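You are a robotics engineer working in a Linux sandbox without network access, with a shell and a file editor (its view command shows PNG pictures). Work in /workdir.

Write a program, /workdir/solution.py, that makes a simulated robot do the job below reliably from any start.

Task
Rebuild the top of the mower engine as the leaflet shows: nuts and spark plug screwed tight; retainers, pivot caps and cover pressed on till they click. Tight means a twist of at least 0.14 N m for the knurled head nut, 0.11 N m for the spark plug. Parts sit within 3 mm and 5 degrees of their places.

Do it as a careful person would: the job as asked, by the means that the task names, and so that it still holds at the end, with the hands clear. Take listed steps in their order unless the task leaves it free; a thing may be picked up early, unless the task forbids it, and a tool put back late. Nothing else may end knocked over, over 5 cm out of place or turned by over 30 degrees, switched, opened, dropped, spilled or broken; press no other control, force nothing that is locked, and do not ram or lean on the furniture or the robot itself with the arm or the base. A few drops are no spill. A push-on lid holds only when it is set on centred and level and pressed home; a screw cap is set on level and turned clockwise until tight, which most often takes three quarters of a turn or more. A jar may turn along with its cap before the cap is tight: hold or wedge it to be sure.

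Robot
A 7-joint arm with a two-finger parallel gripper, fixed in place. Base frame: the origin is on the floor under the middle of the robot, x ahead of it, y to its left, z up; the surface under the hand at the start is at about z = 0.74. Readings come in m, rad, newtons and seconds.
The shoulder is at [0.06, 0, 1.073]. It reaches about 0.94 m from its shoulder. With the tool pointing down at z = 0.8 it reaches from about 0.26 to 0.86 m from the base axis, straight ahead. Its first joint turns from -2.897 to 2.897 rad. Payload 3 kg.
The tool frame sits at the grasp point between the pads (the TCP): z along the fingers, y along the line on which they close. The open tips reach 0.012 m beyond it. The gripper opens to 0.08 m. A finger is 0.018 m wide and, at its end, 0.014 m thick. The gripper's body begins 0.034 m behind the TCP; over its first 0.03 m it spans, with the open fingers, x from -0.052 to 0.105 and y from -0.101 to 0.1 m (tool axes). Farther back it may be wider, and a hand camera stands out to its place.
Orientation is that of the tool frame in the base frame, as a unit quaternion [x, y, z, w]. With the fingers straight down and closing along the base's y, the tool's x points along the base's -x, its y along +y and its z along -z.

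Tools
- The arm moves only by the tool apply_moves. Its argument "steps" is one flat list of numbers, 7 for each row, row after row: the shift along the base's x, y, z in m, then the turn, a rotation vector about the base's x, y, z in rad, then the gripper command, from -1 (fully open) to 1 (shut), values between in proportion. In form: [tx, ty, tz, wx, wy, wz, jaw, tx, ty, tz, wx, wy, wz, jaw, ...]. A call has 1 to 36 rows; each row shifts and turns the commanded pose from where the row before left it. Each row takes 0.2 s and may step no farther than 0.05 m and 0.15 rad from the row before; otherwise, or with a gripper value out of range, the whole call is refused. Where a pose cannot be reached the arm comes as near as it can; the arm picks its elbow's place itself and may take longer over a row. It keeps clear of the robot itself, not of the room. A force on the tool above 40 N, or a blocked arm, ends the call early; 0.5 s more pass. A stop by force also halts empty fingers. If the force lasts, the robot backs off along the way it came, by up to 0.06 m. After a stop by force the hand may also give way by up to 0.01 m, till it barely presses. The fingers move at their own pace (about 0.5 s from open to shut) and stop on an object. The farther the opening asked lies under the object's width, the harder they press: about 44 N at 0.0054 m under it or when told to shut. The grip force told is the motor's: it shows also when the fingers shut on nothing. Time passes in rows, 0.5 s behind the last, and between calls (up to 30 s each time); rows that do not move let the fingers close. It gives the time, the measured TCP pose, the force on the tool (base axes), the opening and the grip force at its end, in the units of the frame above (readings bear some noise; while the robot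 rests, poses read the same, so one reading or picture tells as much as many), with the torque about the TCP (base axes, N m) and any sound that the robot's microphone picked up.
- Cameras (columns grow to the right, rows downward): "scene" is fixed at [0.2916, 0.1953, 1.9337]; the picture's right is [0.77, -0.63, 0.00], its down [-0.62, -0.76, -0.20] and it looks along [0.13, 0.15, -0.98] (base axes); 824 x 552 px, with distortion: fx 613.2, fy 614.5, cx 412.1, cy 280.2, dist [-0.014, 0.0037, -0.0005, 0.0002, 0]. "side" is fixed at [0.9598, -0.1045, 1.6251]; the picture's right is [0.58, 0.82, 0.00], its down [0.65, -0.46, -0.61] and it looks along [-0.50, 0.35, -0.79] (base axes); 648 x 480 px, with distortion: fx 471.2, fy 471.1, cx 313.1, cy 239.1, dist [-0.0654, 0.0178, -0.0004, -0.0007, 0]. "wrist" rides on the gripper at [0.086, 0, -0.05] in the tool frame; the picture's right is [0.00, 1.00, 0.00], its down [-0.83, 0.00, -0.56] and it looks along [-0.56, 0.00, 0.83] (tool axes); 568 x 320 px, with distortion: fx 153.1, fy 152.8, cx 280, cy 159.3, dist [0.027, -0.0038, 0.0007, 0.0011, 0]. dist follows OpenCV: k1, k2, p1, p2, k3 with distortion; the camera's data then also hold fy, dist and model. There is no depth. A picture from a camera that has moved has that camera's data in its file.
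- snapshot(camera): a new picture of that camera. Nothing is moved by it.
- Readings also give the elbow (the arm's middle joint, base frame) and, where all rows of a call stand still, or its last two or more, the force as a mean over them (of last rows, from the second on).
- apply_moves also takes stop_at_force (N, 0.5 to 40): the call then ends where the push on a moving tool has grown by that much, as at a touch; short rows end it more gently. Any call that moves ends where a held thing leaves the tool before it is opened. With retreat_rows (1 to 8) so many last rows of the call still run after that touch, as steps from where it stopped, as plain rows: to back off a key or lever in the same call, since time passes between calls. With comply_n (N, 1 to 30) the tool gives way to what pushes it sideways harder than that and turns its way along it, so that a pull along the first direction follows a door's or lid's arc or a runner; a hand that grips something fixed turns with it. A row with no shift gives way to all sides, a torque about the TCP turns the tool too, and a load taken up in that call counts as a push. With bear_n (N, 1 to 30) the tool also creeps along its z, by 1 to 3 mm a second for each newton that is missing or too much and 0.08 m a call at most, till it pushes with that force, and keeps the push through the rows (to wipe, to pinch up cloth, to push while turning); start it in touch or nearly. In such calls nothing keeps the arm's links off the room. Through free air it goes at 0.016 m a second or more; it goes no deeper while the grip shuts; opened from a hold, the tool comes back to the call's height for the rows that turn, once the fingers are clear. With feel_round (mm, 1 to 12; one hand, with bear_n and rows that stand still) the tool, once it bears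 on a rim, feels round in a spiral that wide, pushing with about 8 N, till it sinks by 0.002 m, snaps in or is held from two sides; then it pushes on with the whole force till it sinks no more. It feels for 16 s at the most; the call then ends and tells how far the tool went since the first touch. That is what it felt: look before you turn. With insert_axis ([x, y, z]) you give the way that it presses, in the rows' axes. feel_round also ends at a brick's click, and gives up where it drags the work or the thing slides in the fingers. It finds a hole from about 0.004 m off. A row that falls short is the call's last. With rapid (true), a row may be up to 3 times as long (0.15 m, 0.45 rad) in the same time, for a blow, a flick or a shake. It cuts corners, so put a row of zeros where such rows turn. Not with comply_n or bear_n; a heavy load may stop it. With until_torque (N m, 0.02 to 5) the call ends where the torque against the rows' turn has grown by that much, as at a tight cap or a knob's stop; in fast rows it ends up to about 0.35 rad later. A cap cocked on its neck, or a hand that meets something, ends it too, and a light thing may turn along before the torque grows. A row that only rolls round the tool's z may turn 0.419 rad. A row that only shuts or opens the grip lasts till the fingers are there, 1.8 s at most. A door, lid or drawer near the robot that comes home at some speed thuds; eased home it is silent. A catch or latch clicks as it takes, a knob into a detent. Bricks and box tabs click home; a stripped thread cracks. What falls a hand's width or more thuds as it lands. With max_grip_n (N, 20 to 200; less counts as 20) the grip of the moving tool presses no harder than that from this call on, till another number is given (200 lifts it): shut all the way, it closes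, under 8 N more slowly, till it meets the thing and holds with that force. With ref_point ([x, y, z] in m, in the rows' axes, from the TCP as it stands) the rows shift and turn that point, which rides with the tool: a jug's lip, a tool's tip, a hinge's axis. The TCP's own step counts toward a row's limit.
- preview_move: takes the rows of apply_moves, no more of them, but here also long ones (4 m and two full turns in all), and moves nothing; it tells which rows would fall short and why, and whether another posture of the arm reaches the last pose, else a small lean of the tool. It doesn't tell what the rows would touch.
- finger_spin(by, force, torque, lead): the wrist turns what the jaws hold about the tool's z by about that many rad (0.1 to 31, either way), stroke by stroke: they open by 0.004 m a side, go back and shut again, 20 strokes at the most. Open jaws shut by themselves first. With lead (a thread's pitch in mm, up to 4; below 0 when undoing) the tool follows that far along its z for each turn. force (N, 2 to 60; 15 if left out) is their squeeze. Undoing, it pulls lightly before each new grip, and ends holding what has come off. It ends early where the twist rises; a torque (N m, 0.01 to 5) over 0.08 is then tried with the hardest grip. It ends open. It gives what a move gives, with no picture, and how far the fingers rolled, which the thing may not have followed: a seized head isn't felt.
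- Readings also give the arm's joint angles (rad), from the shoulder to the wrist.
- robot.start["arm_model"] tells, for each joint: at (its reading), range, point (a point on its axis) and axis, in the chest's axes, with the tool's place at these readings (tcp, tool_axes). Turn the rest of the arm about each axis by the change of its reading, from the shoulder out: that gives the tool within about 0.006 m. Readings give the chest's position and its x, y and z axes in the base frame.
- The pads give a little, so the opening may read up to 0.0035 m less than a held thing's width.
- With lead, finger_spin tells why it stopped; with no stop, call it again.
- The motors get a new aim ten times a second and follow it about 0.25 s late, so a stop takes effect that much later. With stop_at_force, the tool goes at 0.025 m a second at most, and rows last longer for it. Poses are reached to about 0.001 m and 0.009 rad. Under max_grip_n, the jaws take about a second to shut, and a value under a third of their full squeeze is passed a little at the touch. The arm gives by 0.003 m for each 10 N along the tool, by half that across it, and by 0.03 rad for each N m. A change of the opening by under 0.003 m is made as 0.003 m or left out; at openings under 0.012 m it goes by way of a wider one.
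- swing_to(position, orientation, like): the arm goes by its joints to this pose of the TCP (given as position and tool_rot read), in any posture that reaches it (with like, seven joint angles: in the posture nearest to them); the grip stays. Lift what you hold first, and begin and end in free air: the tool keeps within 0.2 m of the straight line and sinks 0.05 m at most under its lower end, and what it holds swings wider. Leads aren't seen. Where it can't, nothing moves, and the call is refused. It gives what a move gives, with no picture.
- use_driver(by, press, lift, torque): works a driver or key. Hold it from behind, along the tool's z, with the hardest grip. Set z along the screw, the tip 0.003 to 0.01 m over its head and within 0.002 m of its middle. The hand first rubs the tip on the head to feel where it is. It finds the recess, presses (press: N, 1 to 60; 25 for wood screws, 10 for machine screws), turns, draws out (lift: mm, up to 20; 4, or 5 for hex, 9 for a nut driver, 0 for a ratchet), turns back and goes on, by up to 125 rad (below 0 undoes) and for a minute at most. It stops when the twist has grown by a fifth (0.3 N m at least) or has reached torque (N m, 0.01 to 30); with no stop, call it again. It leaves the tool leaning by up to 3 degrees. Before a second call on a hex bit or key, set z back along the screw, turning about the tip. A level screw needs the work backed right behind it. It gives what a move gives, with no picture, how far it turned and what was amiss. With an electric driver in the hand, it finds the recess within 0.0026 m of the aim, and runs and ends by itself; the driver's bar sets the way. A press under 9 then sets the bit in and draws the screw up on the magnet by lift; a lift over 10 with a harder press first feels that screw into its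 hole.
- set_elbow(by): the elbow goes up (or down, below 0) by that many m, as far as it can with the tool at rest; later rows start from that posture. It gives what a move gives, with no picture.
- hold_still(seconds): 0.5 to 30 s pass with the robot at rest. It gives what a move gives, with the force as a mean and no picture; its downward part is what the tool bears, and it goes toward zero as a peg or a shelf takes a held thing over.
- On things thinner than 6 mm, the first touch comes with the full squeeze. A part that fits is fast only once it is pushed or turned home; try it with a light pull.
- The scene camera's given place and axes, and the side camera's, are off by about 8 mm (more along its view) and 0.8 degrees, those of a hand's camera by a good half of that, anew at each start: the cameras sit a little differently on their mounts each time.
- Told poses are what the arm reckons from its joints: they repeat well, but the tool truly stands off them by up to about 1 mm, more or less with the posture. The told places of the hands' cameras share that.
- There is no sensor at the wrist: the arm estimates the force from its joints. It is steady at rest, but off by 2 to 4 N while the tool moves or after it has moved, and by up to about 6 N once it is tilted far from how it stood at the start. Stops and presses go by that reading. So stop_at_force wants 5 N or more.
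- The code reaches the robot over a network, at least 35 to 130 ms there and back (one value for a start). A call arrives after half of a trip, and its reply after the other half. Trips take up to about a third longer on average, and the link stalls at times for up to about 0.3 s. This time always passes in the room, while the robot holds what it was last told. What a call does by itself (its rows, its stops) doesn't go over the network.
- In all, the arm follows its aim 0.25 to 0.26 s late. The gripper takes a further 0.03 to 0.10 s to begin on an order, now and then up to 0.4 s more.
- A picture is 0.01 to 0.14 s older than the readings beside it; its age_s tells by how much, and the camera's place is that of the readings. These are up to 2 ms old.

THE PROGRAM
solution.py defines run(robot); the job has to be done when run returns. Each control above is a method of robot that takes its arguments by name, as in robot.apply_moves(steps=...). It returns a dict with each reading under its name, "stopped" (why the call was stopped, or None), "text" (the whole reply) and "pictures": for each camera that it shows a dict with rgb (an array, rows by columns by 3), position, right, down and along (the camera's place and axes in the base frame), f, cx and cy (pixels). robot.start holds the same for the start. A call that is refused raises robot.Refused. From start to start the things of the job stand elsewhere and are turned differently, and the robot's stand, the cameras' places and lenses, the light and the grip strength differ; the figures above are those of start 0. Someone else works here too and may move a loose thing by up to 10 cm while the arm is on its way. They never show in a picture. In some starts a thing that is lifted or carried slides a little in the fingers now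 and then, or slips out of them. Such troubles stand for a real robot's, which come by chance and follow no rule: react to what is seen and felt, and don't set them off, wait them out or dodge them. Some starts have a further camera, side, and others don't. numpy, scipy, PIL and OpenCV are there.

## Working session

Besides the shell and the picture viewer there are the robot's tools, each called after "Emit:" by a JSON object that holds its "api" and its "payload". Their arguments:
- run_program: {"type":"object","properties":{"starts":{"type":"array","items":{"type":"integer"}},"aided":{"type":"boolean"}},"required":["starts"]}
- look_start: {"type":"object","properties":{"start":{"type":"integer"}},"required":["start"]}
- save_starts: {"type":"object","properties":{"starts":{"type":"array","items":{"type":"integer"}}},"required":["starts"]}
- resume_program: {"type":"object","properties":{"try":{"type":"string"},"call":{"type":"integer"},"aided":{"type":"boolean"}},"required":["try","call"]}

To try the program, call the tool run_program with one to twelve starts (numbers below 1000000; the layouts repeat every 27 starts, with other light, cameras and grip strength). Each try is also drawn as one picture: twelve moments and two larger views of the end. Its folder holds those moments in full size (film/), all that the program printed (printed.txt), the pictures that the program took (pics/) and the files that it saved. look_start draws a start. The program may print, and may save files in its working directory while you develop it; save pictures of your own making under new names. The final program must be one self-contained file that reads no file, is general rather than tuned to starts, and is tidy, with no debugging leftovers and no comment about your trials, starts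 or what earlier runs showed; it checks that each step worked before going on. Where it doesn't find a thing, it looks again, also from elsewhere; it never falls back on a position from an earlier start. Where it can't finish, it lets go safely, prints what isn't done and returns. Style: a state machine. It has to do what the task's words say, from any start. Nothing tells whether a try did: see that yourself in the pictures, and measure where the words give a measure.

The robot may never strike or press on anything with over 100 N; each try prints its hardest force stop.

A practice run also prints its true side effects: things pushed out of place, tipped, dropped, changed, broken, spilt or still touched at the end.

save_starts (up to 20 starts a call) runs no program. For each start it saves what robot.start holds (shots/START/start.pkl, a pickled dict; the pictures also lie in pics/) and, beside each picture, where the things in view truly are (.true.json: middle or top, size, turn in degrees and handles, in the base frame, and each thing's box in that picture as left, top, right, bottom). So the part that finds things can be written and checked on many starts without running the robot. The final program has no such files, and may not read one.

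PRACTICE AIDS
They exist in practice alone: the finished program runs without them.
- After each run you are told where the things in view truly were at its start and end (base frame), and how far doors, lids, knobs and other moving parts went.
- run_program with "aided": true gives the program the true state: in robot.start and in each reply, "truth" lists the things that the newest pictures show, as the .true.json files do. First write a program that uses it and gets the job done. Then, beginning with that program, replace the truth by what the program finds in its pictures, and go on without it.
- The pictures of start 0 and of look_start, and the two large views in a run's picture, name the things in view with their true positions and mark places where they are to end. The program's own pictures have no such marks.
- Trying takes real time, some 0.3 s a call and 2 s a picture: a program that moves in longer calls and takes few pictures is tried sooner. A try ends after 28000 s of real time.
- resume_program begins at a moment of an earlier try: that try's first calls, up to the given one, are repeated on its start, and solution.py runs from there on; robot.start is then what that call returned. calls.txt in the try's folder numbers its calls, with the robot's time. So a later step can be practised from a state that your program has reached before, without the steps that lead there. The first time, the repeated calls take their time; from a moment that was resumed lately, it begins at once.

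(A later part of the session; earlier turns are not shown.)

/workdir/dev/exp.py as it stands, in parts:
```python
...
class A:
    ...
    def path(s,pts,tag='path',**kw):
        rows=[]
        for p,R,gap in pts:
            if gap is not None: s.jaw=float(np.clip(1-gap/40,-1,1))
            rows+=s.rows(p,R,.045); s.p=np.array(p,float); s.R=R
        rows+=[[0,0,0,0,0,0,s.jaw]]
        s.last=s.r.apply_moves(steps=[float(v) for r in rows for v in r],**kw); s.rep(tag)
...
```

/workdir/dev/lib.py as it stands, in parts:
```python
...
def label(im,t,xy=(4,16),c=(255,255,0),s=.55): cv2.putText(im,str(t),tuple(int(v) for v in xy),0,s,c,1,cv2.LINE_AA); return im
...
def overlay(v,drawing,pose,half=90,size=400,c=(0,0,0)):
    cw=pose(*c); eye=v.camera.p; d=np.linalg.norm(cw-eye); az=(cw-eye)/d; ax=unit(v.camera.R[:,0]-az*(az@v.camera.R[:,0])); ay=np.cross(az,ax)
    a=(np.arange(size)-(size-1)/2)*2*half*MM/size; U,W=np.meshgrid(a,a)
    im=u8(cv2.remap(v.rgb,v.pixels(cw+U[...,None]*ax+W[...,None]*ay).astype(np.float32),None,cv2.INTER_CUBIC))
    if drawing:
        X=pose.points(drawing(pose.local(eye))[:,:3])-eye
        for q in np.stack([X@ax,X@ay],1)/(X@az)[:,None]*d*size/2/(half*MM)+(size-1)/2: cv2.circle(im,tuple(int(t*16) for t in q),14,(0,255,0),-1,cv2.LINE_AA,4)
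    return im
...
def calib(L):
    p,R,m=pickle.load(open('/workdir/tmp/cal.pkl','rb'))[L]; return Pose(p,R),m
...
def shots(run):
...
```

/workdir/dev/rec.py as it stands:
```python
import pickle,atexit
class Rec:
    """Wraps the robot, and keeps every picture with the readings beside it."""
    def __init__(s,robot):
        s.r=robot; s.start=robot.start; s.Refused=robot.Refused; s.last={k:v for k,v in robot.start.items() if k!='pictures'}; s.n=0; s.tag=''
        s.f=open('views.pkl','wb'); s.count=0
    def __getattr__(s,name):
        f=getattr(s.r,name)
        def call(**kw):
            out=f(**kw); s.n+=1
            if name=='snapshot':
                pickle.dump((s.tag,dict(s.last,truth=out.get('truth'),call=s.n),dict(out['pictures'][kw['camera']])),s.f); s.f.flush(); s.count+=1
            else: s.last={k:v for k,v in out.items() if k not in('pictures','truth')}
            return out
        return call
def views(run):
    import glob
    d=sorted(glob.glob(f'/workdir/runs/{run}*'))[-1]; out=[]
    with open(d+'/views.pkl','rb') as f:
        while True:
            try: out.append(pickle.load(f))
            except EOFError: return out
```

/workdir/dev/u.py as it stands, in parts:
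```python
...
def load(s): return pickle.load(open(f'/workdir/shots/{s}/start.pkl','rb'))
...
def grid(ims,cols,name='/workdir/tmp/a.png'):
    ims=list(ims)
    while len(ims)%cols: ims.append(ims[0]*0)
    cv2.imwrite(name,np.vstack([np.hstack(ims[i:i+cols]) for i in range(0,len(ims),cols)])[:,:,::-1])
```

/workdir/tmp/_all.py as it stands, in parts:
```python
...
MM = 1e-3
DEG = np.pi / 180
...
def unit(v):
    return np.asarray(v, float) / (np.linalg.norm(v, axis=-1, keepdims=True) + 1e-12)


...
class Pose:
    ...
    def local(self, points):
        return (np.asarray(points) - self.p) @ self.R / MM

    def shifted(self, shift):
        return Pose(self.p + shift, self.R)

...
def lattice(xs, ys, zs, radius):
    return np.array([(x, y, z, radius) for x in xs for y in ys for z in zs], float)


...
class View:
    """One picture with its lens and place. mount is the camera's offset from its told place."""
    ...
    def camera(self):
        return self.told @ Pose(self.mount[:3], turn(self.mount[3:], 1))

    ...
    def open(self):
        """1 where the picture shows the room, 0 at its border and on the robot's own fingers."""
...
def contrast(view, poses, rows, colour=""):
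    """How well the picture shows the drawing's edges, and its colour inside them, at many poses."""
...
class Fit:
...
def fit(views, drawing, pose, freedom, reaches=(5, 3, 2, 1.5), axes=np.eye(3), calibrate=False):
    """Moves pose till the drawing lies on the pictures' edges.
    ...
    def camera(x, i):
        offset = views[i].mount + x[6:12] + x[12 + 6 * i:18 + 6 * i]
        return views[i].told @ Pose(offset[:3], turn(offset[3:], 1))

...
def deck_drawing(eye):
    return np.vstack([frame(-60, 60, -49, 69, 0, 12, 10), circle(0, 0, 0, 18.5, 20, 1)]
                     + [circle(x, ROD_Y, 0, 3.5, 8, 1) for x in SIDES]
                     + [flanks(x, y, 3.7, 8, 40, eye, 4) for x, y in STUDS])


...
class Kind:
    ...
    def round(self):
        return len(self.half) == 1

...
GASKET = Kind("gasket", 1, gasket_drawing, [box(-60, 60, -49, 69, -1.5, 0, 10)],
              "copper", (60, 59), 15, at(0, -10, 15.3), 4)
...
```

```bash
cd /workdir; cat src/e_parts.py src/f_find.py; cat dev/devkit.py
```

```text
# ------------------------------------------------------------------------------------------------
# The engine and its parts. Round parts have their origin at the foot of their axis; the block,
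# the gasket and the head have it on their top face.
# ------------------------------------------------------------------------------------------------

TABLE_GUESS = 0.74
DECK = 160.0        # the block's top face over the table
STUDS = [(-48, 33), (48, 33), (48, -33), (-48, -33)]
SIDES = (16, -16)   # x of the two valves, rocker posts and push rods
POST_Y, ROD_Y, PLUG_Y = 27, 54, -34
ROD_LENGTH = 126


def deck_drawing(eye):
    return np.vstack([frame(-60, 60, -49, 69, 0, 12, 10), circle(0, 0, 0, 18.5, 20, 1)]
                     + [circle(x, ROD_Y, 0, 3.5, 8, 1) for x in SIDES]
                     + [flanks(x, y, 3.7, 8, 40, eye, 4) for x, y in STUDS])


def gasket_drawing(eye):
    holes = np.vstack([circle(0, 0, 0, 33, 24, 0)] + [circle(x, y, 0, 4.4, 8, 0) for x, y in STUDS]
                      + [circle(x, ROD_Y, 0, 4.2, 6, 0) for x in SIDES])
    holes[:, 3:6] *= -1
    rows = np.vstack([rounded(-60, 60, -49, 69, 0, 12, 10), holes])
    rows[np.sum(rows[:, 3:6] * (eye - rows[:, :3]), 1) > 0, 2] = -1.5
    return rows


def stand_drawing(eye):
    return np.vstack([frame(30, 40, -40, 60, -1.5, 2, 12, -1), frame(-40, -30, -40, 60, -1.5, 2, 12, -1),
                      line((-28, 2, -8.5), (28, 2, -8.5), (0, -1, 0), 8, -1),
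                      line((-28, 18, -8.5), (28, 18, -8.5), (0, 1, 0), 8, -1)])


def head_drawing(eye):
    return np.vstack([frame(-60, 60, -49, 67, 0, 12, 8), circle(0, PLUG_Y, 0, 7.2, 14, 1),
                      frame(-29.5, 29.5, -13.5, 67.5, 10, 3, 6)]
                     + [circle(x, y, 0, 4.35, 8, 1) for x, y in STUDS])


def silhouette(*bodies, spacing=3.0, marks=()):
    return lambda eye: np.vstack([outline(bodies, eye, spacing), *marks])


rod_top_drawing = silhouette(turned((3, ROD_LENGTH - 20), (3, ROD_LENGTH - 2), (1.5, ROD_LENGTH)), spacing=2)


def holder_drawing(eye):
    return np.vstack([frame(-80, 80, -30, 30, 23, 2, 8), circle(-55, 0, 23, 7, 16, 1)])


def leaflet_drawing(eye):
    return np.vstack([line((-210, 0, 3), (210, 0, 3), (0, -1, 0), 30, 0)]
                     + [line((x, 10, 17), (x, 75, 130), (np.sign(x), 0, 0), 10, 0) for x in (-216, 216)])


def upright(radius, bottom, top, x=0, y=0):
    return (x, y, bottom), (x, y, top), radius


def box(x0, x1, y0, y1, z0, z1, corner=0):
    return (x0 + corner, y0 + corner, z0), (x1 - corner, y1 - corner, z1), corner


def at(x=0.0, y=0.0, z=0.0, R=np.eye(3)):
    return Pose(np.array([x, y, z]) * MM, R)


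@dataclass(eq=False)
class Kind:
    name: str
    count: int
    drawing: object
    boxes: list             # (low corner, high corner, swelling) of the solids that cover it
    colour: str = ""        # its patch of colour as it lies on the table: half sizes and height
    half: tuple = ()
    level: float = 8.0
    rest: Pose = field(default_factory=at)      # its frame in that of the patch, on the table
    ways: int = 1           # in how many ways round the patch can be read

    @property
    def round(self):
        return len(self.half) == 1

    @property
    def core(self):
        """Points round its largest solid, a little inside it."""
        low, high, radius = max(self.boxes, key=lambda b: np.prod(np.subtract(b[1], b[0]) + [2 * b[2], 2 * b[2], 0]))
        return np.vstack([ring(*corner, max(radius - 1.5, 0), 8) for corner in box_points(low, high)])


BLOCK = Kind("block", 1, deck_drawing,
             [box(-122, 122, -83.5, 107.5, -160, -142), box(-46, 41, -80, 104, -142, -137),
              box(-46, 41, -63, 87, -142, -105), box(-80, 87, -59, 83, -142, -58, 8),
              box(66, 76, -65, 89, -142, -55), box(-88, 94, -16, 40, -128, -72),
              box(-115, 130, -1, 25, -113, -87), box(-62, 62, -52, 72, -58, 0, 10)]
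             + [upright(4, 0, 44, x, y) for x, y in STUDS])
LEAFLET = Kind("leaflet", 1, leaflet_drawing,
               [box(-218, 218, 15.2 * k - 3, 190, 26.6 * k, 26.6 * k + 27) for k in range(10)])
HEAD = Kind("head", 1, head_drawing,
            [box(-60, 60, -49, 69, -34, 0, 10), box(-29.5, 29.5, -13.5, 67.5, 0, 10)]
            + [upright(r, z0, z1, x, y) for x in SIDES
               for y, r, z0, z1 in ((POST_Y, 6.4, 0, 30), (POST_Y, 3.75, 30, 46), (0, 4.5, 0, 29))],
            "grey", (60, 59), 34, at(0, -9, 34), 4)
GASKET = Kind("gasket", 1, gasket_drawing, [box(-60, 60, -49, 69, -1.5, 0, 10)],
              "copper", (60, 59), 15, at(0, -10, 15.3), 4)
STAND = Kind("gasket's stand", 1, stand_drawing, [box(-50, 60, -42, 62, -15.3, -1.5)])
COVER = Kind("cover", 1, silhouette(slab(-33.2, 33.2, -44.4, 44.4, 0, 55, 2), spacing=6),
             [box(-33.2, 33.2, -44.4, 44.4, 0, 55), upright(9, 55, 69)], "black", (33, 44), 45, ways=4)
HOLDER = Kind("rod holder", 1, holder_drawing, [box(-80, 80, -30, 30, 0, 23)],
              "pale", (80, 30), 23, ways=2)
ROD = Kind("push rod", 2, silhouette(turned((3, 25), (3, ROD_LENGTH)), spacing=5),
           [upright(3, 0, ROD_LENGTH)])
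ROCKER_BODY = np.vstack([box_points((-x, -y, 0), (x, y, z)) for x, y, z in (
    (8, 10, 9), (7.7, 20, 7), (7.4, 29.4, 4.2), (6.2, 32, 3.4), (3.6, 33, 3))])
ROCKER = Kind("rocker", 2, silhouette(ROCKER_BODY, spacing=4),
              [box(-8, 8, -33, 33, 0, 10)], "black", (8, 33))
PLUG = Kind("spark plug", 1,
            silhouette(turned((6.5, 0), (6.5, 12)), turned((9, 12), (9, 17)), turned((10.8, 17), (10.8, 32)),
                       turned((6.7, 32), (5.7, 62)), turned((3, 62), (3, 70))),
            [upright(6.5, 0, 12), upright(11.5, 12, 32), upright(6.7, 32, 70)],
            "grey", (8, 33), 10, at(0, 35, 10, turn([1, 0, 0], 90 * DEG)), 2)
NUT = Kind("nut", 4, silhouette(turned((10, 0), (10, 2.6)), turned((8.8, 2.6), (8.8, 17)),
                                marks=[circle(0, 0, 17.3, 4.2, 12, 1)]),
           [upright(10, 0, 18)], "brass", (9.5,))
SPRING = Kind("spring", 2, silhouette(turned((8.6, 0), (9.6, 1), (9.6, 19), (8.6, 20))),
              [upright(10, 0, 20)], "blue", (10,))
RETAINER = Kind("retainer", 2, silhouette(turned((9.8, 0), (10.1, 8)), marks=[circle(0, 0, 8, 3, 10, 1)]),
                [upright(10, 0, 8)], "grey", (10.5,))
CAP = Kind("pivot cap", 2, silhouette(turned((5.8, 0), (5.8, 6.2)),
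                                      turned((7.2, 6.2), (7.2, 14), (6.5, 14.8)), spacing=2.5),
           [upright(7.3, 0, 15.5)], "red", (7.3,))
LOOSE = (HEAD, GASKET, COVER, ROCKER, PLUG, NUT, SPRING, CAP, RETAINER)


@dataclass(eq=False)
class Thing:
    kind: Kind
    pose: Pose

    @property
    def solids(self):
        return [Solid(self.pose, *shape) for shape in self.kind.boxes]

    @property
    def patch(self):
        return self.pose @ self.kind.rest.inverse()


def solids_of(things):
    return [solid for thing in things for solid in thing.solids]


# ------------------------------------------------------------------------------------------------
# Finding things
# ------------------------------------------------------------------------------------------------

def find_deck(view, table):
    """The pose of the block's top face, known by the dark disc of its piston, or None."""
    sheet = Sheet([view], np.r_[view.camera.p[:2], table + DECK * MM], 460, 2.0)
    light = sheet.blend(lambda v: v.tint[..., 2])
    radius = np.linalg.norm(sheet.offsets(45), axis=-1)
    disc = radius < 46
    pattern = np.interp(radius, [17, 20, 31, 35], [-1.0, -0.55, -0.55, 0.0])
    pattern = np.float32((pattern - pattern[disc].mean()) * disc)
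    mean, seen = sheet.mean(light, disc)
    spread = np.maximum(sheet.mean(light ** 2, disc)[0] - mean ** 2, 0) + 1e-3
    score = cv2.filter2D(light, -1, pattern) / np.sqrt(spread * np.sum(pattern ** 2) * disc.sum())
    score *= (seen > 0.99) & (sheet.mean(sheet.share("grey", "black"), disc)[0] > 0.8)
    if score.max() < 0.6:
        return None
    middle = sheet.point(*np.unravel_index(score.argmax(), score.shape))
    poses = [Pose.flat(*middle, yaw * DEG) for yaw in range(0, 360, 3)]
    rows = np.vstack([frame(-60, 60, -49, 69, 0, 12, 10)] + [circle(x, ROD_Y, 0, 3.5, 8, 1) for x in SIDES])
    found = fit([view], deck_drawing, poses[np.argmax(contrast(view, poses, rows))], FLAT_ANY_HEIGHT)
    return found.pose if found.match > 0.5 else None


class Table:
    """The table's top within reach: all but stretches without wood that are wider than any part."""

    def __init__(self, views, deck, shoulder):
        self.top = deck(z=-DECK)[2]
        self.sheet = Sheet(views, deck(z=-DECK), 800, 4.0, Thing(BLOCK, deck).solids)
        bare = self.sheet.share("wood", "shade", "pale") < 0.5
        wide = ndimage.distance_transform_edt(bare, self.sheet.step) > 75
        self.inland = np.minimum(ndimage.distance_transform_edt(~wide, self.sheet.step) - 75,
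                                 980 - np.linalg.norm((self.sheet.points - shoulder)[..., :2], axis=-1) / MM)

    def margin(self, points):
        """How far (mm) the points lie inside the table's top."""
        cells = (np.asarray(points) - self.sheet.middle)[..., :2] / MM / self.sheet.step
        return ndimage.map_coordinates(self.inland, np.moveaxis(cells + self.sheet.size // 2, -1, 0),
                                       order=1, cval=-1)


def find_leaflet(table, deck):
    """The leaflet on its stand, known by the long edge between its paper and the table, or None."""
    sheet = table.sheet
    allowed = np.all(abs(deck.local(sheet.points) - [0, 175, -DECK]) < [550, 275, 1], -1)
    paper, wood = sheet.share("grey", "black"), sheet.share("wood", "shade", "pale")
    offsets, found = sheet.offsets(250), []
    for yaw in deck.yaw + np.arange(-45, 46, 2) * DEG:
        x, y, _ = np.moveaxis(offsets @ turn(UP, yaw), -1, 0)
        score = (allowed * sheet.mean(paper, (abs(x) < 212) & (abs(y - 16) < 12))[0]
                 * sheet.mean(wood, (abs(x) < 216) & (abs(y + 12) < 8))[0]
                 * (1 + sheet.mean(wood, (abs(abs(x) - 232) < 10) & (abs(y - 6) < 10))[0]) / 2)
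        found.append((score.max(), Pose(sheet.point(*np.unravel_index(score.argmax(), score.shape)),
                                        turn(UP, yaw))))
    score, pose = max(found, key=lambda pair: pair[0])
    return Thing(LEAFLET, fit(sheet.views, leaflet_drawing, pose, FLAT).pose) if score > 0.55 else None


def patches(sheet, kind, table):
    """(score, pose on the table) where a patch of the kind's colour and shape stands out."""
    own, wood = sheet.share(kind.colour), sheet.share("wood", "shade", "pale")
    allowed = table.margin(sheet.points) > 8
    margin = 2 + 0.1 * min(kind.half)
    offsets = sheet.offsets(np.linalg.norm(kind.half) + 3 * margin + 6)
    best, best_yaw = np.zeros_like(own), np.zeros_like(own)
    for yaw in [0] if kind.round else np.arange(0, np.pi, min(12 * DEG, 8 / max(kind.half))):
        local = abs(offsets @ turn(UP, yaw))[..., :2]
        out = np.linalg.norm(local, axis=-1) - kind.half if kind.round else (local - kind.half).max(-1)
        inner, outer = (out < -margin / 2) & (out > -22), (out > margin) & (out < 2 * margin + 4)
        inside, seen = sheet.mean(own, inner)
        score = ((inside - sheet.mean(own, outer)[0]) * (seen > 0.5) * allowed
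                 * np.interp(sheet.mean(wood, outer)[0], [0.4, 0.72], [0, 1]))
        best_yaw[score > best] = yaw
        best = np.maximum(best, score)
    for _ in range(kind.count + 2):
        cell = np.unravel_index(best.argmax(), best.shape)
        if best[cell] > 0.35:
            yield best[cell], Pose.flat(*sheet.point(*cell)[:2], table.top, best_yaw[cell])
        cv2.circle(best, (int(cell[1]), int(cell[0])), int(max(*kind.half, 16) / sheet.step), 0, -1)


def nearest_views(views, point, hiding, count):
    """The closest few views that have the point in sight."""
    clear = [view for view in views
             if view.sample(view.clear_of(hiding), view.pixels(point[None]))[0] > 0.99]
    return sorted(clear, key=lambda view: np.linalg.norm(view.camera.p - point))[:count]


def find_things(views, wanted, known, table, middle, half):
    """Things lying on the table round middle, beside the known ones; wanted has counts by kind."""
    found = []
    for kind, count in wanted.items():
        hiding = solids_of(known + found)
        sheet = Sheet(views, np.r_[middle[:2], table.top + kind.level * MM], half,
                      2.5 if min(kind.half) < 12 else 5.0, hiding)
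        rated = []
        for score, patch in patches(sheet, kind, table):
            pose = patch @ kind.rest
            near = nearest_views(views, patch(z=kind.level), hiding, 3)
            if near and not kind.round:
                best = pinpoint(near, Thing(kind, pose), 16 if kind is PLUG else 6)
                score, pose = score * min(best.match / 0.7, 1), best.pose
            rated.append((score, Thing(kind, pose)))
        rated.sort(key=lambda pair: -pair[0])
        found += [thing for score, thing in rated[:count] if score > 0.4]
    return found


def colour_share(view, thing):
    """How much of what shows inside the thing's outline has the thing's colour."""
    mask = np.zeros_like(view.open)
    view.paint(mask, thing.pose.points(thing.kind.core), 1.0)
    mask *= view.open
    return np.sum(mask * view.coloured(thing.kind.colour)) / (mask.sum() + 1)


def pinpoint(views, thing, reach=8):
    """The best fit of the thing's drawing within reach (mm) of where it is thought to be."""
    kind, fits = thing.kind, []
    shifts = lattice(*[np.arange(-reach, reach + 1, 1.0 if kind.round else 2.0)] * 2, (0,), 0)[:, :3]
    slews = np.arange(-reach - 4, reach + 5, 4) * DEG if kind in (ROCKER, PLUG) else [0]
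    for way in range(kind.ways if kind is not ROCKER else 1):
        patch = thing.patch.moved(yaw=2 * np.pi * way / kind.ways)
        slewed = [patch.moved(yaw=slew) @ kind.rest for slew in slews]
        poses = [pose.shifted(shift * MM) for pose in slewed for shift in shifts]
        score = sum(contrast(view, poses, kind.drawing((patch @ kind.rest).local(view.camera.p)), kind.colour)
                    for view in views)
        found = fit(views, kind.drawing, poses[np.argmax(score)], ROUND if kind.round else FLAT,
                    (3, 2, 1.5) if min(kind.half) < 12 else (6, 4, 3, 2, 1.5))
        fits.append((found.match + score.max() / len(views), found))
    return max(fits, key=lambda pair: pair[0])[1]



import signal,pickle,os,glob,io,time,traceback,numpy as np,enum,sys
G=None; R=None; LOG=None
def fmt(v):
    if isinstance(v,(bool,np.bool_)): return str(int(v))
    if isinstance(v,np.ndarray): return '('+','.join(fmt(x) for x in v.ravel())+')'
    if isinstance(v,(float,np.floating)): return ('%.2f'%v if abs(v)<2 else '%.1f'%v)
    return str(v)
def note(*a,**k):
    line=' '.join([str(x) for x in a]+[f'{n}={fmt(v)}' for n,v in k.items()])
    if LOG: LOG.write(f'[{R.n} v{R.count-1} t{R.last["time"]:.0f}] '+line+'\n'); LOG.flush()
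    else: print(line)
def lookup(name): return G[name]
def member(cls,name): return G[cls][name]
def stepn(k): return G['STEPS'][k]
def robot(): return R
def kindn(name): return next(v for v in G.values() if isinstance(v,G['Kind']) and v.name==name)
def none(): return None
class P(pickle.Pickler):
    def reducer_override(s,o):
        if isinstance(o,type) and G.get(o.__name__) is o: return lookup,(o.__name__,)
        if isinstance(o,enum.Enum): return member,(type(o).__name__,o.name)
        if isinstance(o,G['Kind']): return kindn,(o.name,)
        if isinstance(o,G['Step']): return stepn,(G['STEPS'].index(o),)
        if isinstance(o,Rec): return robot,()
        if isinstance(o,G['View']): return none,()
        if isinstance(o,G['Sheet']):
            import copy; d={k:v for k,v in o.__dict__.items() if k in('middle','step','size')}
            return sheet,(d,)
        if isinstance(o,G['Table']): return table,({k:(np.float16(v) if k=='inland' else v) for k,v in o.__dict__.items()},)
        return NotImplemented
def sheet(d):
    s=object.__new__(G['Sheet']); s.__dict__.update(d); s.points=s.point(*np.indices((s.size,s.size))); return s
def table(d):
    s=object.__new__(G['Table']); s.__dict__.update(d); s.inland=np.float64(s.inland); return s
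def key(r): return '%.1f_%.4f_%.4f'%(r['time'],r['position'][0],r['position'][2])
def checkpoint(job):
    if R is None: return
    os.makedirs('ck',exist_ok=True)
    with open('ck/%04d_%s.pkl'%(R.n,job.state.name),'wb') as f: P(f).dump(job)
    note('==',job.state.name,job.steps[0].kind.name if job.steps else '',cpu=time.process_time()-R.cpu0,wall=time.time()-R.t0)
class Rec:
    def __init__(s,robot):
        s.r=robot; s.start=robot.start; s.Refused=robot.Refused; s.last={k:v for k,v in robot.start.items() if k!='pictures'}; s.n=0
        s.f=open('views.pkl','wb'); s.count=0; s.c=open('trace.txt','w'); s.t0=time.time(); s.cpu0=time.process_time(); s.job=None; s.cpu1=s.cpu0
    def __getattr__(s,name):
        f=getattr(s.r,name)
        def call(**kw):
            cpu=time.process_time()-s.cpu1
            if cpu>6: note('slow',cpu=cpu,effort=s.job and s.job.chain.effort)
            signal.setitimer(signal.ITIMER_VIRTUAL,200)
            out=f(**kw); s.n+=1; s.cpu1=time.process_time()
            if name=='snapshot':
                j=s.job; fr=sys._getframe(); tag=[]
                while fr: tag.append(fr.f_code.co_name); fr=fr.f_back
                ctx=j and dict(mount=j.arm.mount,deck=j.deck and (j.deck.p,j.deck.R),load=j.load and (j.load.kind.name,j.load.pose.p,j.load.pose.R),step=len(j.steps),
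                    things=[(t.kind.name,t.pose.p,t.pose.R,t in j.mounted) for t in j.things])
                pickle.dump((' '.join(tag[2:6]),dict(s.last,truth=out.get('truth'),call=s.n,ctx=ctx),dict(out['pictures'][kw['camera']])),s.f); s.f.flush(); s.count+=1
            else:
                s.last={k:v for k,v in out.items() if k not in('pictures','truth')}
                x={k:v for k,v in s.last.items() if k not in KNOWN and v is not None}
                s.c.write(f"{s.n} {name} n{len(kw.get('steps',[]))//7} {({k:v for k,v in kw.items() if k not in('steps','position','orientation','like')}) or ''} t{out['time']} p{out['position']} F{out['ft_force']} T{out['wrist_torque']} g{out['finger_gap']} {out['grip_force']} q{out['joint angles']} {x or ''}\n"); s.c.flush()
                odd={k:v for k,v in x.items() if not(k.startswith('stopped') and ('as much as' in str(v) or 'as much as' in k))}
                odd.pop('the tool went since the first touch',None)
                if odd: note('!!',str(odd)[:260])
            return out
        return call
KNOWN=('text','time','position','tool_rot','ft_force','wrist_torque','finger_gap','grip_force','joint angles','elbow','chest position','chest axes','mean force','stops so far',"joints allow a turn about the tool's z of")
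def run(robot):
    global R,LOG
    R=Rec(robot); LOG=open('notes.txt','w')
    if robot.start['time']>0:
        path=open('/workdir/tmp/resume.txt').read().strip()
        job=pickle.load(open(path,'rb')); R.n=int(os.path.basename(path)[:4]); job.arm.robot=R
        if abs(np.array(robot.start['position'])-job.arm.pose.p).max()>.002: print('RESUME MISMATCH',robot.start['position'],job.arm.pose.p); return
    else: job=G['Job'](R)
    R.job=job; job.chain.effort=0
    if os.path.exists('/workdir/tmp/hook.py'): G['job']=job; exec(open('/workdir/tmp/hook.py').read(),G)
    job.run()
```

```bash
cd /workdir; grep '==' runs/051_start1/notes.txt | awk '{print $1,$2,$3,$5,$6,$7,$(NF-1),$NF}' | awk 'NR%2==1' | head -60; cat dev/n.sh dev/t.sh dev/tr.sh; nproc
```

```text
[1 v0 t0] LOCATE gasket cpu=0.01 cpu=0.01 wall=0.36
[45 v13 t74] PREPARE gasket cpu=13.3 cpu=13.3 wall=62.9
[76 v15 t145] PREPARE gasket cpu=14.6 cpu=14.6 wall=85.3
[140 v23 t260] MOUNT gasket cpu=17.2 cpu=17.2 wall=125.1
[160 v24 t294] CHECK gasket cpu=17.3 cpu=17.3 wall=139.9
[175 v25 t323] FETCH head cpu=18.7 cpu=18.7 wall=149.9
[194 v27 t361] FASTEN head cpu=19.0 cpu=19.0 wall=163.9
[196 v28 t362] PREPARE nut cpu=19.1 cpu=19.1 wall=164.6
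[207 v29 t380] MOUNT nut cpu=19.4 cpu=19.4 wall=170.3
[330 v30 t565] CHECK nut cpu=19.7 cpu=19.7 wall=253.3
[331 v31 t565] FETCH nut cpu=19.7 cpu=19.7 wall=253.8
[356 v33 t610] FASTEN nut cpu=20.1 cpu=20.1 wall=271.5
[420 v34 t720] PREPARE nut cpu=20.3 cpu=20.3 wall=314.7
[429 v35 t739] MOUNT nut cpu=21.9 cpu=21.9 wall=322.0
[431 v35 t747] MOUNT nut cpu=22.5 cpu=22.5 wall=329.2
[550 v36 t932] CHECK nut cpu=22.8 cpu=22.8 wall=431.0
[551 v37 t932] FETCH nut cpu=22.9 cpu=22.9 wall=431.7
[580 v39 t981] MOUNT nut cpu=23.7 cpu=23.7 wall=455.6
[658 v40 t1121] CHECK nut cpu=23.9 cpu=23.9 wall=535.5
[659 v41 t1121] FETCH spark plug cpu=24.0 wall=536.1
[684 v43 t1164] FASTEN spark plug cpu=24.6 wall=560.2
[780 v46 t1294] PREPARE spring cpu=25.0 cpu=25.0 wall=636.3
[790 v47 t1309] MOUNT spring cpu=25.2 cpu=25.2 wall=642.0
[800 v48 t1327] CHECK spring cpu=25.3 cpu=25.3 wall=652.0
[801 v49 t1327] FETCH spring cpu=25.4 cpu=25.4 wall=652.7
[824 v51 t1367] FASTEN spring cpu=25.6 cpu=25.6 wall=672.4
[825 v52 t1367] PREPARE retainer cpu=25.7 cpu=25.7 wall=673.0
[835 v53 t1382] MOUNT retainer cpu=25.9 cpu=25.9 wall=679.2
[846 v54 t1403] CHECK retainer cpu=26.0 cpu=26.0 wall=696.5
[847 v55 t1403] FETCH retainer cpu=26.1 cpu=26.1 wall=697.1
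[867 v57 t1440] FASTEN retainer cpu=26.4 cpu=26.4 wall=723.8
[868 v58 t1440] PREPARE push rod cpu=26.5 wall=724.3
[878 v59 t1455] MOUNT push rod cpu=26.7 wall=730.9
[889 v60 t1498] CHECK push rod cpu=26.8 wall=766.4
[890 v61 t1498] FETCH push rod cpu=26.9 wall=766.9
[913 v64 t1551] RECOVER push rod cpu=27.3 wall=804.8
[923 v65 t1576] FASTEN push rod cpu=27.5 wall=820.5
[924 v66 t1576] PREPARE rocker cpu=27.5 cpu=27.5 wall=821.0
[935 v67 t1593] MOUNT rocker cpu=27.7 cpu=27.7 wall=827.1
[944 v68 t1609] CHECK rocker cpu=27.8 cpu=27.8 wall=838.9
[945 v69 t1609] FETCH rocker cpu=27.9 cpu=27.9 wall=839.4
[969 v71 t1649] MOUNT rocker cpu=28.7 cpu=28.7 wall=856.3
[981 v72 t1672] CHECK rocker cpu=28.9 cpu=28.9 wall=874.5
[982 v73 t1672] FETCH pivot cap cpu=28.9 wall=875.2
[1008 v75 t1718] FASTEN pivot cap cpu=29.3 wall=911.5
[1009 v76 t1718] PREPARE pivot cap cpu=29.4 wall=912.0
[1022 v77 t1738] MOUNT pivot cap cpu=29.6 wall=918.8
[1035 v78 t1760] CHECK pivot cap cpu=29.8 wall=938.4
[1036 v79 t1760] FETCH cover cpu=29.9 cpu=29.9 wall=939.0
[1060 v81 t1806] FASTEN cover cpu=30.2 cpu=30.2 wall=972.3
[1061 v82 t1806] FINISH cpu=30.3 wall=972.9 cpu=30.3 wall=972.9
#!/bin/bash
# notes of a run from a call on:  n.sh RUN [from] [to]
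d=$(ls -d /workdir/runs/$1* | tail -1)
awk -v a=${2:-0} -v b=${3:-99999} '{n=substr($1,2)+0} n>=a&&n<=b' $d/notes.txt | grep -v "== CHECK\|== FASTEN\|== PREPARE\|slow cpu\|== MOUNT" | sed 's/ cpu=.*//; s/; the commanded pose.*//' | cut -c1-${W:-190}
#!/bin/bash
# notes before each trouble:  t.sh RUN [lines] [max troubles]
d=$(ls -d /workdir/runs/$1* | tail -1)
grep -v "== \|stall\|torque grew\|slow cpu" $d/notes.txt | sed 's/; the commanded pose.*//' | grep -m ${3:-99} -B${2:-3} "TROUBLE" | cut -c1-${W:-170}
#!/bin/bash
d=$(ls -d /workdir/runs/$1* | tail -1)
awk -v a=${2:-0} -v b=${3:-99999} '$1>=a&&$1<=b' $d/trace.txt | sed 's/apply_moves//' | cut -c1-${W:-200}
2
```

```bash
cd /workdir; for s in 0 1 4 5 7 8 9; do echo "-- $s"; grep -E "gasket stop|held|leaning|offset" runs/051_start$s/notes.txt | cut -c1-170 | head -14; done
```

```text
-- 0
[69 v17 t127] offset left=(-34.5,0.00,0.00) yaw=0.00
[76 v18 t139] offset left=(1.78,-2.1,0.00) yaw=-0.31
[82 v19 t154] leaning slant=15.0 match=0.82 seen=0.97 edge=(10.2,38.1,7.9) turn=(-0.69,48.2,1.14) foot=(43.1,9.4,-9.1)
[84 v19 t157] held tcp=(-59.8,20.5,-0.75)
[91 v20 t170] gasket stop x=0 y=0 above=57.7
[93 v20 t172] gasket stop x=1.20 y=0.00 above=57.6
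[95 v20 t175] gasket stop x=0.60 y=1.04 above=57.9
[98 v20 t179] gasket stop x=-0.60 y=1.04 above=57.7
[100 v20 t182] gasket stop x=-1.20 y=0.00 above=57.3
[102 v20 t184] gasket stop x=-0.60 y=-1.04 above=57.5
[104 v20 t187] gasket stop x=0.60 y=-1.04 above=57.8
[107 v20 t191] gasket stop x=2.4 y=0.00 above=57.7
[109 v20 t194] gasket stop x=1.94 y=1.41 above=57.8
[113 v20 t199] gasket stop x=0.74 y=2.3 above=57.5
-- 1
[74 v15 t141] !! {'stopped': 'stopped in row 4: the held thing left the tool; the commanded pose is now the measured one', 'stopped in row 4': 'the held thing left the to
[116 v20 t217] offset left=(-34.4,-23.5,0.00) yaw=-0.99
[125 v21 t232] offset left=(-5.2,-5.4,0.00) yaw=-0.68
[132 v22 t242] offset left=(1.30,0.48,0.00) yaw=-1.00
[137 v23 t255] leaning slant=0.00 match=0.84 seen=0.97 edge=(0.58,38.6,6.4) turn=(-0.11,48.3,0.07) foot=(41.4,9.6,-9.4)
[139 v23 t258] held tcp=(-59.0,10.6,-0.75)
[146 v24 t273] gasket stop x=0 y=0 above=35.2
[148 v24 t275] gasket stop x=1.20 y=0.00 above=43.0
[152 v24 t280] gasket stop x=0.60 y=1.04 above=43.0
[154 v24 t283] gasket stop x=-0.60 y=1.04 above=43.1
[190 v27 t351] load head held=0.60 match=0.30 seen=0.75 slide=11.2
[211 v30 t388] load nut held=1.00 match=0.32 seen=0.58 slide=0.82
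[348 v33 t593] load nut held=0.86 match=0.38 seen=0.63 slide=1.79
[435 v36 t757] load nut held=0.96 match=0.25 seen=0.63 slide=1.47
-- 4
[100 v18 t182] offset left=(-33.4,-23.3,0.00) yaw=-0.40
[109 v19 t197] offset left=(-8.9,-7.9,0.00) yaw=0.12
[116 v20 t207] offset left=(0.02,0.37,0.00) yaw=0.11
[123 v21 t222] leaning slant=0.00 match=0.87 seen=0.97 edge=(0.18,38.7,5.5) turn=(-0.46,48.4,0.49) foot=(40.1,10.2,-8.8)
[125 v21 t225] held tcp=(-59.0,10.2,-0.75)
[132 v22 t239] gasket stop x=0 y=0 above=43.3
[135 v22 t243] gasket stop x=1.20 y=0.00 above=43.7
[139 v22 t248] gasket stop x=0.60 y=1.04 above=43.7
[173 v25 t316] load head held=0.22 match=0.52 seen=0.72 slide=5.7
[178 v25 t332] !! {'stopped': 'stopped in row 10: it sank and bears again, or is held from two sides; the commanded pose is now the measured one', 'stopped in row 10': 'i
[182 v26 t337] load head held=0.21 match=0.59 seen=0.72 slide=5.3
[192 v27 t369] load head held=0.26 match=0.45 seen=0.73 slide=5.8
[197 v27 t384] !! {'stopped': 'stopped in row 10: it sank and bears again, or is held from two sides; the commanded pose is now the measured one', 'stopped in row 10': 'i
[201 v27 t393] !! {'stopped': 'the held thing left the tool; the commanded pose is now the measured one', 'heard': 'thud'}
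-- 5
[75 v17 t139] offset left=(-34.5,0.00,0.00) yaw=0.00
[82 v18 t152] offset left=(5.0,-2.6,0.00) yaw=-0.43
[89 v19 t162] offset left=(1.62,-3.0,0.00) yaw=0.34
[94 v20 t175] leaning slant=0.00 match=0.74 seen=0.97 edge=(0.88,38.9,5.8) turn=(-0.19,48.9,0.21) foot=(39.5,9.5,-9.5)
[96 v20 t179] held tcp=(-59.0,10.9,-0.75)
-- 7
[88 v17 t165] offset left=(-34.6,-25.7,0.00) yaw=0.00
[96 v18 t179] offset left=(-11.2,-8.3,0.00) yaw=-0.44
[103 v19 t190] offset left=(-0.59,-2.4,0.00) yaw=-0.15
[108 v20 t202] leaning slant=0.00 match=0.59 seen=0.97 edge=(-0.84,38.9,3.9) turn=(-1.00,48.1,-0.98) foot=(39.9,7.4,-6.7)
[110 v20 t206] held tcp=(-59.0,9.2,-0.75)
[119 v21 t222] gasket stop x=0 y=0 above=43.4
[123 v21 t227] gasket stop x=1.20 y=0.00 above=43.4
[125 v21 t230] gasket stop x=0.60 y=1.04 above=43.5
[127 v21 t233] gasket stop x=-0.60 y=1.04 above=43.5
[131 v21 t238] gasket stop x=-1.20 y=0.00 above=43.3
[135 v21 t243] gasket stop x=-0.60 y=-1.04 above=43.5
[137 v21 t246] gasket stop x=0.60 y=-1.04 above=43.4
[140 v21 t250] gasket stop x=2.4 y=0.00 above=43.5
[144 v21 t255] gasket stop x=1.94 y=1.41 above=43.4
-- 8
[130 v20 t246] offset left=(-35.7,-23.0,0.00) yaw=-1.15
[141 v21 t266] offset left=(-19.8,-12.6,0.00) yaw=0.28
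[150 v22 t279] offset left=(1.40,-2.2,0.00) yaw=-0.87
[157 v23 t295] leaning slant=15.0 match=0.86 seen=0.97 edge=(8.3,38.0,7.6) turn=(-0.58,49.0,1.07) foot=(41.6,10.3,-9.1)
[159 v23 t298] held tcp=(-59.7,18.6,-0.75)
[168 v24 t313] gasket stop x=0 y=0 above=57.8
[171 v24 t317] gasket stop x=1.20 y=0.00 above=58.1
[174 v24 t321] gasket stop x=0.60 y=1.04 above=58.1
[176 v24 t324] gasket stop x=-0.60 y=1.04 above=58.0
[179 v24 t328] gasket stop x=-1.20 y=0.00 above=57.7
[228 v27 t422] load head held=0.72 match=0.49 seen=0.73 slide=0.88
[251 v30 t461] load nut held=0.96 match=0.33 seen=0.62 slide=3.0
[374 v33 t648] load nut held=0.96 match=0.29 seen=0.63 slide=2.7
[468 v36 t804] load nut held=0.83 match=0.31 seen=0.67 slide=8.4
-- 9
[54 v15 t105] offset left=(-34.5,0.00,0.00) yaw=0.00
[61 v16 t117] offset left=(6.3,-3.3,0.00) yaw=-0.86
[65 v17 t123] offset left=(6.2,-3.2,0.00) yaw=-1.01
[69 v18 t129] offset left=(6.2,-3.2,0.00) yaw=-0.96
[99 v26 t190] offset left=(6.2,-2.9,0.00) yaw=-1.00
[103 v27 t197] offset left=(6.3,-3.1,0.00) yaw=-0.88
[107 v28 t203] offset left=(6.2,-3.1,0.00) yaw=-1.03
[137 v36 t262] offset left=(6.2,-3.0,0.00) yaw=-0.91
[145 v39 t273] offset left=(6.3,-3.2,0.00) yaw=-1.02
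```

```bash
cd /workdir; cat > tmp/g1.py <<'E'
import sys; sys.path.insert(0,'/workdir/dev')
from lib import *
for run in ['050_start0','050_start3','050_start5','050_start6','051_start0','051_start1','051_start4','051_start5','051_start7','051_start8']:
    for k,v in enumerate(shots(run)):
        if v.load is not None and v.load.kind is GASKET and 'line_up' in v.tag:
            pose=v.hand@v.load.pose
            T={t['name']:t for t in (v.truth or [])}
            print(run,k,'believed',np.round(pose(0,10,0),4),round(pose.yaw/DEG,2),'deck',np.round(v.deck(0,10,0),4),round(v.deck.yaw/DEG,2))
            for n,t in T.items():
                if 'gasket' in n or 'block' in n: print('    ',{a:b for a,b in t.items() if a not in('box','size')})
E
python tmp/g1.py; for s in 0 1 4 5 7 8; do echo $s $(grep -c "gasket stop" runs/051_start$s/notes.txt) $(grep "gasket stop" runs/051_start$s/notes.txt | tail -1); done
```

```text
0 13 [121 v20 t210] gasket stop x=-2.4 y=0.00 above=43.6
1 4 [154 v24 t283] gasket stop x=-0.60 y=1.04 above=43.1
4 3 [139 v22 t248] gasket stop x=0.60 y=1.04 above=43.7
5 0
7 30 [209 v22 t344] gasket stop x=-2.4 y=0.00 above=38.7
8 5 [179 v24 t328] gasket stop x=-1.20 y=0.00 above=57.7Traceback (most recent call last):
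  File "/workdir/tmp/g1.py", line 5, in <module>
    if v.load is not None and v.load.kind is GASKET and 'line_up' in v.tag:
       ^^^^^^
AttributeError: 'View' object has no attribute 'load'
```

```bash
cd /workdir; sed -i 's/if v.load is not None/if getattr(v,"load",None) is not None/' tmp/g1.py; python tmp/g1.py | cut -c1-260; dev/n.sh 051_start7 108 225 | cut -c1-120
```

```text
050_start3 18 believed [0.4564 0.457  0.955 ] -44.48 deck [0.4563 0.4578 0.8999] -44.51
     {'name': 'copper head gasket', 'centre': [0.459, 0.458, 0.954], 'yaw': -44.0, 'tilt': 0, 'foot_top_z': [0.953, 0.955]}
050_start5 21 believed [ 0.6972 -0.1004  0.956 ] -89.88 deck [ 0.6974 -0.1005  0.9005] -89.62
     {'name': 'copper head gasket', 'centre': [0.698, -0.101, 0.955], 'yaw': -90.0, 'tilt': 1, 'foot_top_z': [0.953, 0.956]}
050_start6 20 believed [0.422  0.351  0.9555] -44.58 deck [0.4221 0.3508 0.9003] -44.58
     {'name': 'copper head gasket', 'centre': [0.423, 0.351, 0.955], 'yaw': -45.0, 'tilt': 0, 'foot_top_z': [0.954, 0.956]}
051_start0 20 believed [0.4934 0.4216 0.9636] -44.63 deck [0.4936 0.4218 0.9002] -44.56
     {'name': 'copper head gasket', 'centre': [0.495, 0.423, 0.962], 'yaw': -45.0, 'tilt': 1, 'foot_top_z': [0.961, 0.964]}
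051_start1 24 believed [0.5465 0.2007 0.965 ] -90.25 deck [0.5471 0.2007 0.9005] -89.79
     {'name': 'copper head gasket', 'centre': [0.547, 0.199, 0.964], 'yaw': -90.0, 'tilt': 0, 'foot_top_z': [0.963, 0.965]}
051_start4 22 believed [0.3876 0.3872 0.9644] -44.53 deck [0.3876 0.3869 0.9006] -44.51
     {'name': 'copper head gasket', 'centre': [0.388, 0.386, 0.963], 'yaw': -45.0, 'tilt': 0, 'foot_top_z': [0.961, 0.964]}
051_start5 21 believed [ 0.6976 -0.1003  0.9634] -89.64 deck [ 0.6974 -0.1005  0.9004] -89.65
     {'name': 'copper head gasket', 'centre': [0.697, -0.1, 0.962], 'yaw': -90.0, 'tilt': 1, 'foot_top_z': [0.96, 0.964]}
051_start7 21 believed [0.3156 0.4585 0.9641] -44.7 deck [0.316  0.4583 0.9   ] -44.92
     {'name': 'copper head gasket', 'centre': [0.32, 0.457, 0.963], 'yaw': -43.0, 'tilt': 1, 'foot_top_z': [0.962, 0.965]}
051_start7 22 believed [0.3161 0.458  0.9633] -45.03 deck [0.316  0.4583 0.9   ] -44.92
     {'name': 'copper head gasket', 'centre': [0.32, 0.457, 0.962], 'yaw': -44.0, 'tilt': 1, 'foot_top_z': [0.961, 0.964]}
051_start8 24 believed [0.4468 0.399  0.964 ] -90.04 deck [0.447  0.3994 0.9002] -90.06
     {'name': 'copper head gasket', 'centre': [0.448, 0.398, 0.962], 'yaw': -90.0, 'tilt': 0, 'foot_top_z': [0.961, 0.964]}
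[108 v20 t202] leaning slant=0.00 match=0.59 seen=0.97 edge=(-0.84,38.9,3.9) turn=(-1.00,48.1,-0.98) foot=(39.9,7.4,-6.7
[110 v20 t206] pinch gap=1.00
[110 v20 t206] held tcp=(-59.0,9.2,-0.75)
[119 v21 t222] gasket stop x=0 y=0 above=43.4
[123 v21 t227] gasket stop x=1.20 y=0.00 above=43.4
[125 v21 t230] gasket stop x=0.60 y=1.04 above=43.5
[127 v21 t233] gasket stop x=-0.60 y=1.04 above=43.5
[131 v21 t238] gasket stop x=-1.20 y=0.00 above=43.3
[135 v21 t243] gasket stop x=-0.60 y=-1.04 above=43.5
[137 v21 t246] gasket stop x=0.60 y=-1.04 above=43.4
[140 v21 t250] gasket stop x=2.4 y=0.00 above=43.5
[144 v21 t255] gasket stop x=1.94 y=1.41 above=43.4
[148 v21 t260] gasket stop x=0.74 y=2.3 above=43.4
[152 v21 t266] gasket stop x=-0.74 y=2.3 above=43.4
[155 v21 t270] gasket stop x=-1.94 y=1.41 above=43.3
[159 v21 t275] gasket stop x=-2.4 y=0.00 above=43.5
[161 v21 t278] gasket stop x=-1.94 y=-1.41 above=43.3
[163 v21 t280] gasket stop x=-0.74 y=-2.3 above=43.4
[165 v21 t283] gasket stop x=0.74 y=-2.3 above=43.4
[169 v21 t288] gasket stop x=1.94 y=-1.41 above=43.4
[169 v21 t288] TROUBLE the gasket does not go over the studs 
[169 v21 t288] == RECOVER gasket
[174 v22 t297] gasket stop x=0 y=0 above=43.5
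[177 v22 t301] gasket stop x=1.20 y=0.00 above=43.7
[179 v22 t304] gasket stop x=0.60 y=1.04 above=43.3
[181 v22 t306] gasket stop x=-0.60 y=1.04 above=43.4
[185 v22 t311] gasket stop x=-1.20 y=0.00 above=43.3
[189 v22 t317] gasket stop x=-0.60 y=-1.04 above=43.4
[193 v22 t322] gasket stop x=0.60 y=-1.04 above=43.7
[195 v22 t325] gasket stop x=2.4 y=0.00 above=43.3
[198 v22 t328] gasket stop x=1.94 y=1.41 above=43.6
[200 v22 t331] gasket stop x=0.74 y=2.3 above=43.6
[204 v22 t336] gasket stop x=-0.74 y=2.3 above=43.6
[206 v22 t339] gasket stop x=-1.94 y=1.41 above=43.6
[209 v22 t344] gasket stop x=-2.4 y=0.00 above=38.7
[219 v23 t362] inspect gasket 90 0 match=0.59 seen=0.93 at=(-0.82,-1.08,0.00) turn=0.05 share=0.64
```

```bash
cd /workdir; cat > tmp/g2.py <<'E'
import sys; sys.path.insert(0,'/workdir/dev')
from lib import *
ims=[]
def align(view,deck):
    poses=[deck.shifted(s*MM) for s in lattice(*[np.arange(-45,46,1.5)]*2,(0,),0)[:,:3]]
    rows=deck_drawing(deck.local(view.camera.p))
    seen=poses[np.argmax(contrast(view,poses,rows))]
    view.mount=np.r_[np.zeros(3),np.cross(unit(view.told.local(seen.p)),unit(view.told.local(deck.p)))]
    found=fit([view],deck_drawing,deck,np.zeros(6),(2,1.5,1.5),calibrate=True)
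    view.mount=found.mount
    return found
for s in range(27):
    st=pickle.load(open(f'/workdir/shots/{s}/start.pkl','rb'))
    v=View(st['pictures']['scene']); deck,_=calib(s%27)
    f=align(v,deck); print(s,round(f.match,2),np.round(f.mount*1e3,1))
    ims.append(label(overlay(v,deck_drawing,deck,130,260),f'{s} {f.match:.2f}'))
grid(ims,7)
E
python tmp/g2.py
```

```text
0 0.55 [  3.1   3.4  -8.2  -2.  -16.9  -0.8]
1 0.81 [ -4.6   0.3  -8.2 -17.4   2.4   4.3]
2 0.91 [  3.6   1.8  -4.8  -1.1  -3.2 -12.3]
3 0.88 [  2.3  -0.3   4.5 -26.6  -7.4   1.9]
4 0.76 [ 7.4  1.4  9.5 -0.9 -9.9 -9.4]
5 0.78 [3.8 0.1 7.4 4.9 5.  6.1]
6 0.84 [-4.5 -4.4 11.3 -3.6 -4.   2.9]
7 0.95 [ 5.3  5.4 -5.5  1.4 -3.   0.8]
8 0.95 [  4.9   1.7 -19.5  -7.6   3.   -0.3]
9 0.79 [ -2.3  -1.    6.4  -3.7  12.2 -19.6]
10 0.7 [-6.  -1.1  2.3 -0.8 -1.  -5.2]
11 0.98 [  7.8   1.   10.8  -6.9 -11.3   3.1]
12 0.92 [  3.1   0.2   2.  -21.2 -14.1  10.6]
13 0.26 [ 12.7  -1.   -5.1 -12.7   8.4 -10.2]
14 0.85 [ 0.7  1.  -0.1  6.6 -6.1  3.4]
15 0.95 [  5.9   3.1   1.5 -16.9   6.5  12.7]
16 0.93 [ 1.4  2.8  0.5  2.8  9.  -6.6]
17 0.69 [ -3.5  -5.2  10.    3.9  -5.8 -10.6]
18 0.96 [ -0.9   0.8 -23.5 -10.1  -7.8   8.9]
19 0.18 [-2.4  1.4 -9.2  7.1 34.   0.7]
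20 0.88 [ 8.7 -0.1  0.3  8.7 -1.1  2.3]
21 0.9 [ -0.8   2.    8.8 -14.1 -13.2  -3.9]
22 0.88 [-2.3  0.8  5.3 14.6 -4.9 21.1]
23 0.88 [-1.  -1.9 -8.4 14.5  1.6 -0.2]
24 0.89 [ 4.4 -0.2 18.3 -1.   4.4 -6.6]
25 0.49 [  0.    0.8 -11.   12.5   2.6   6.5]
26 0.94 [  2.1   3.  -10.9  13.4 -14.2  15.7]
```

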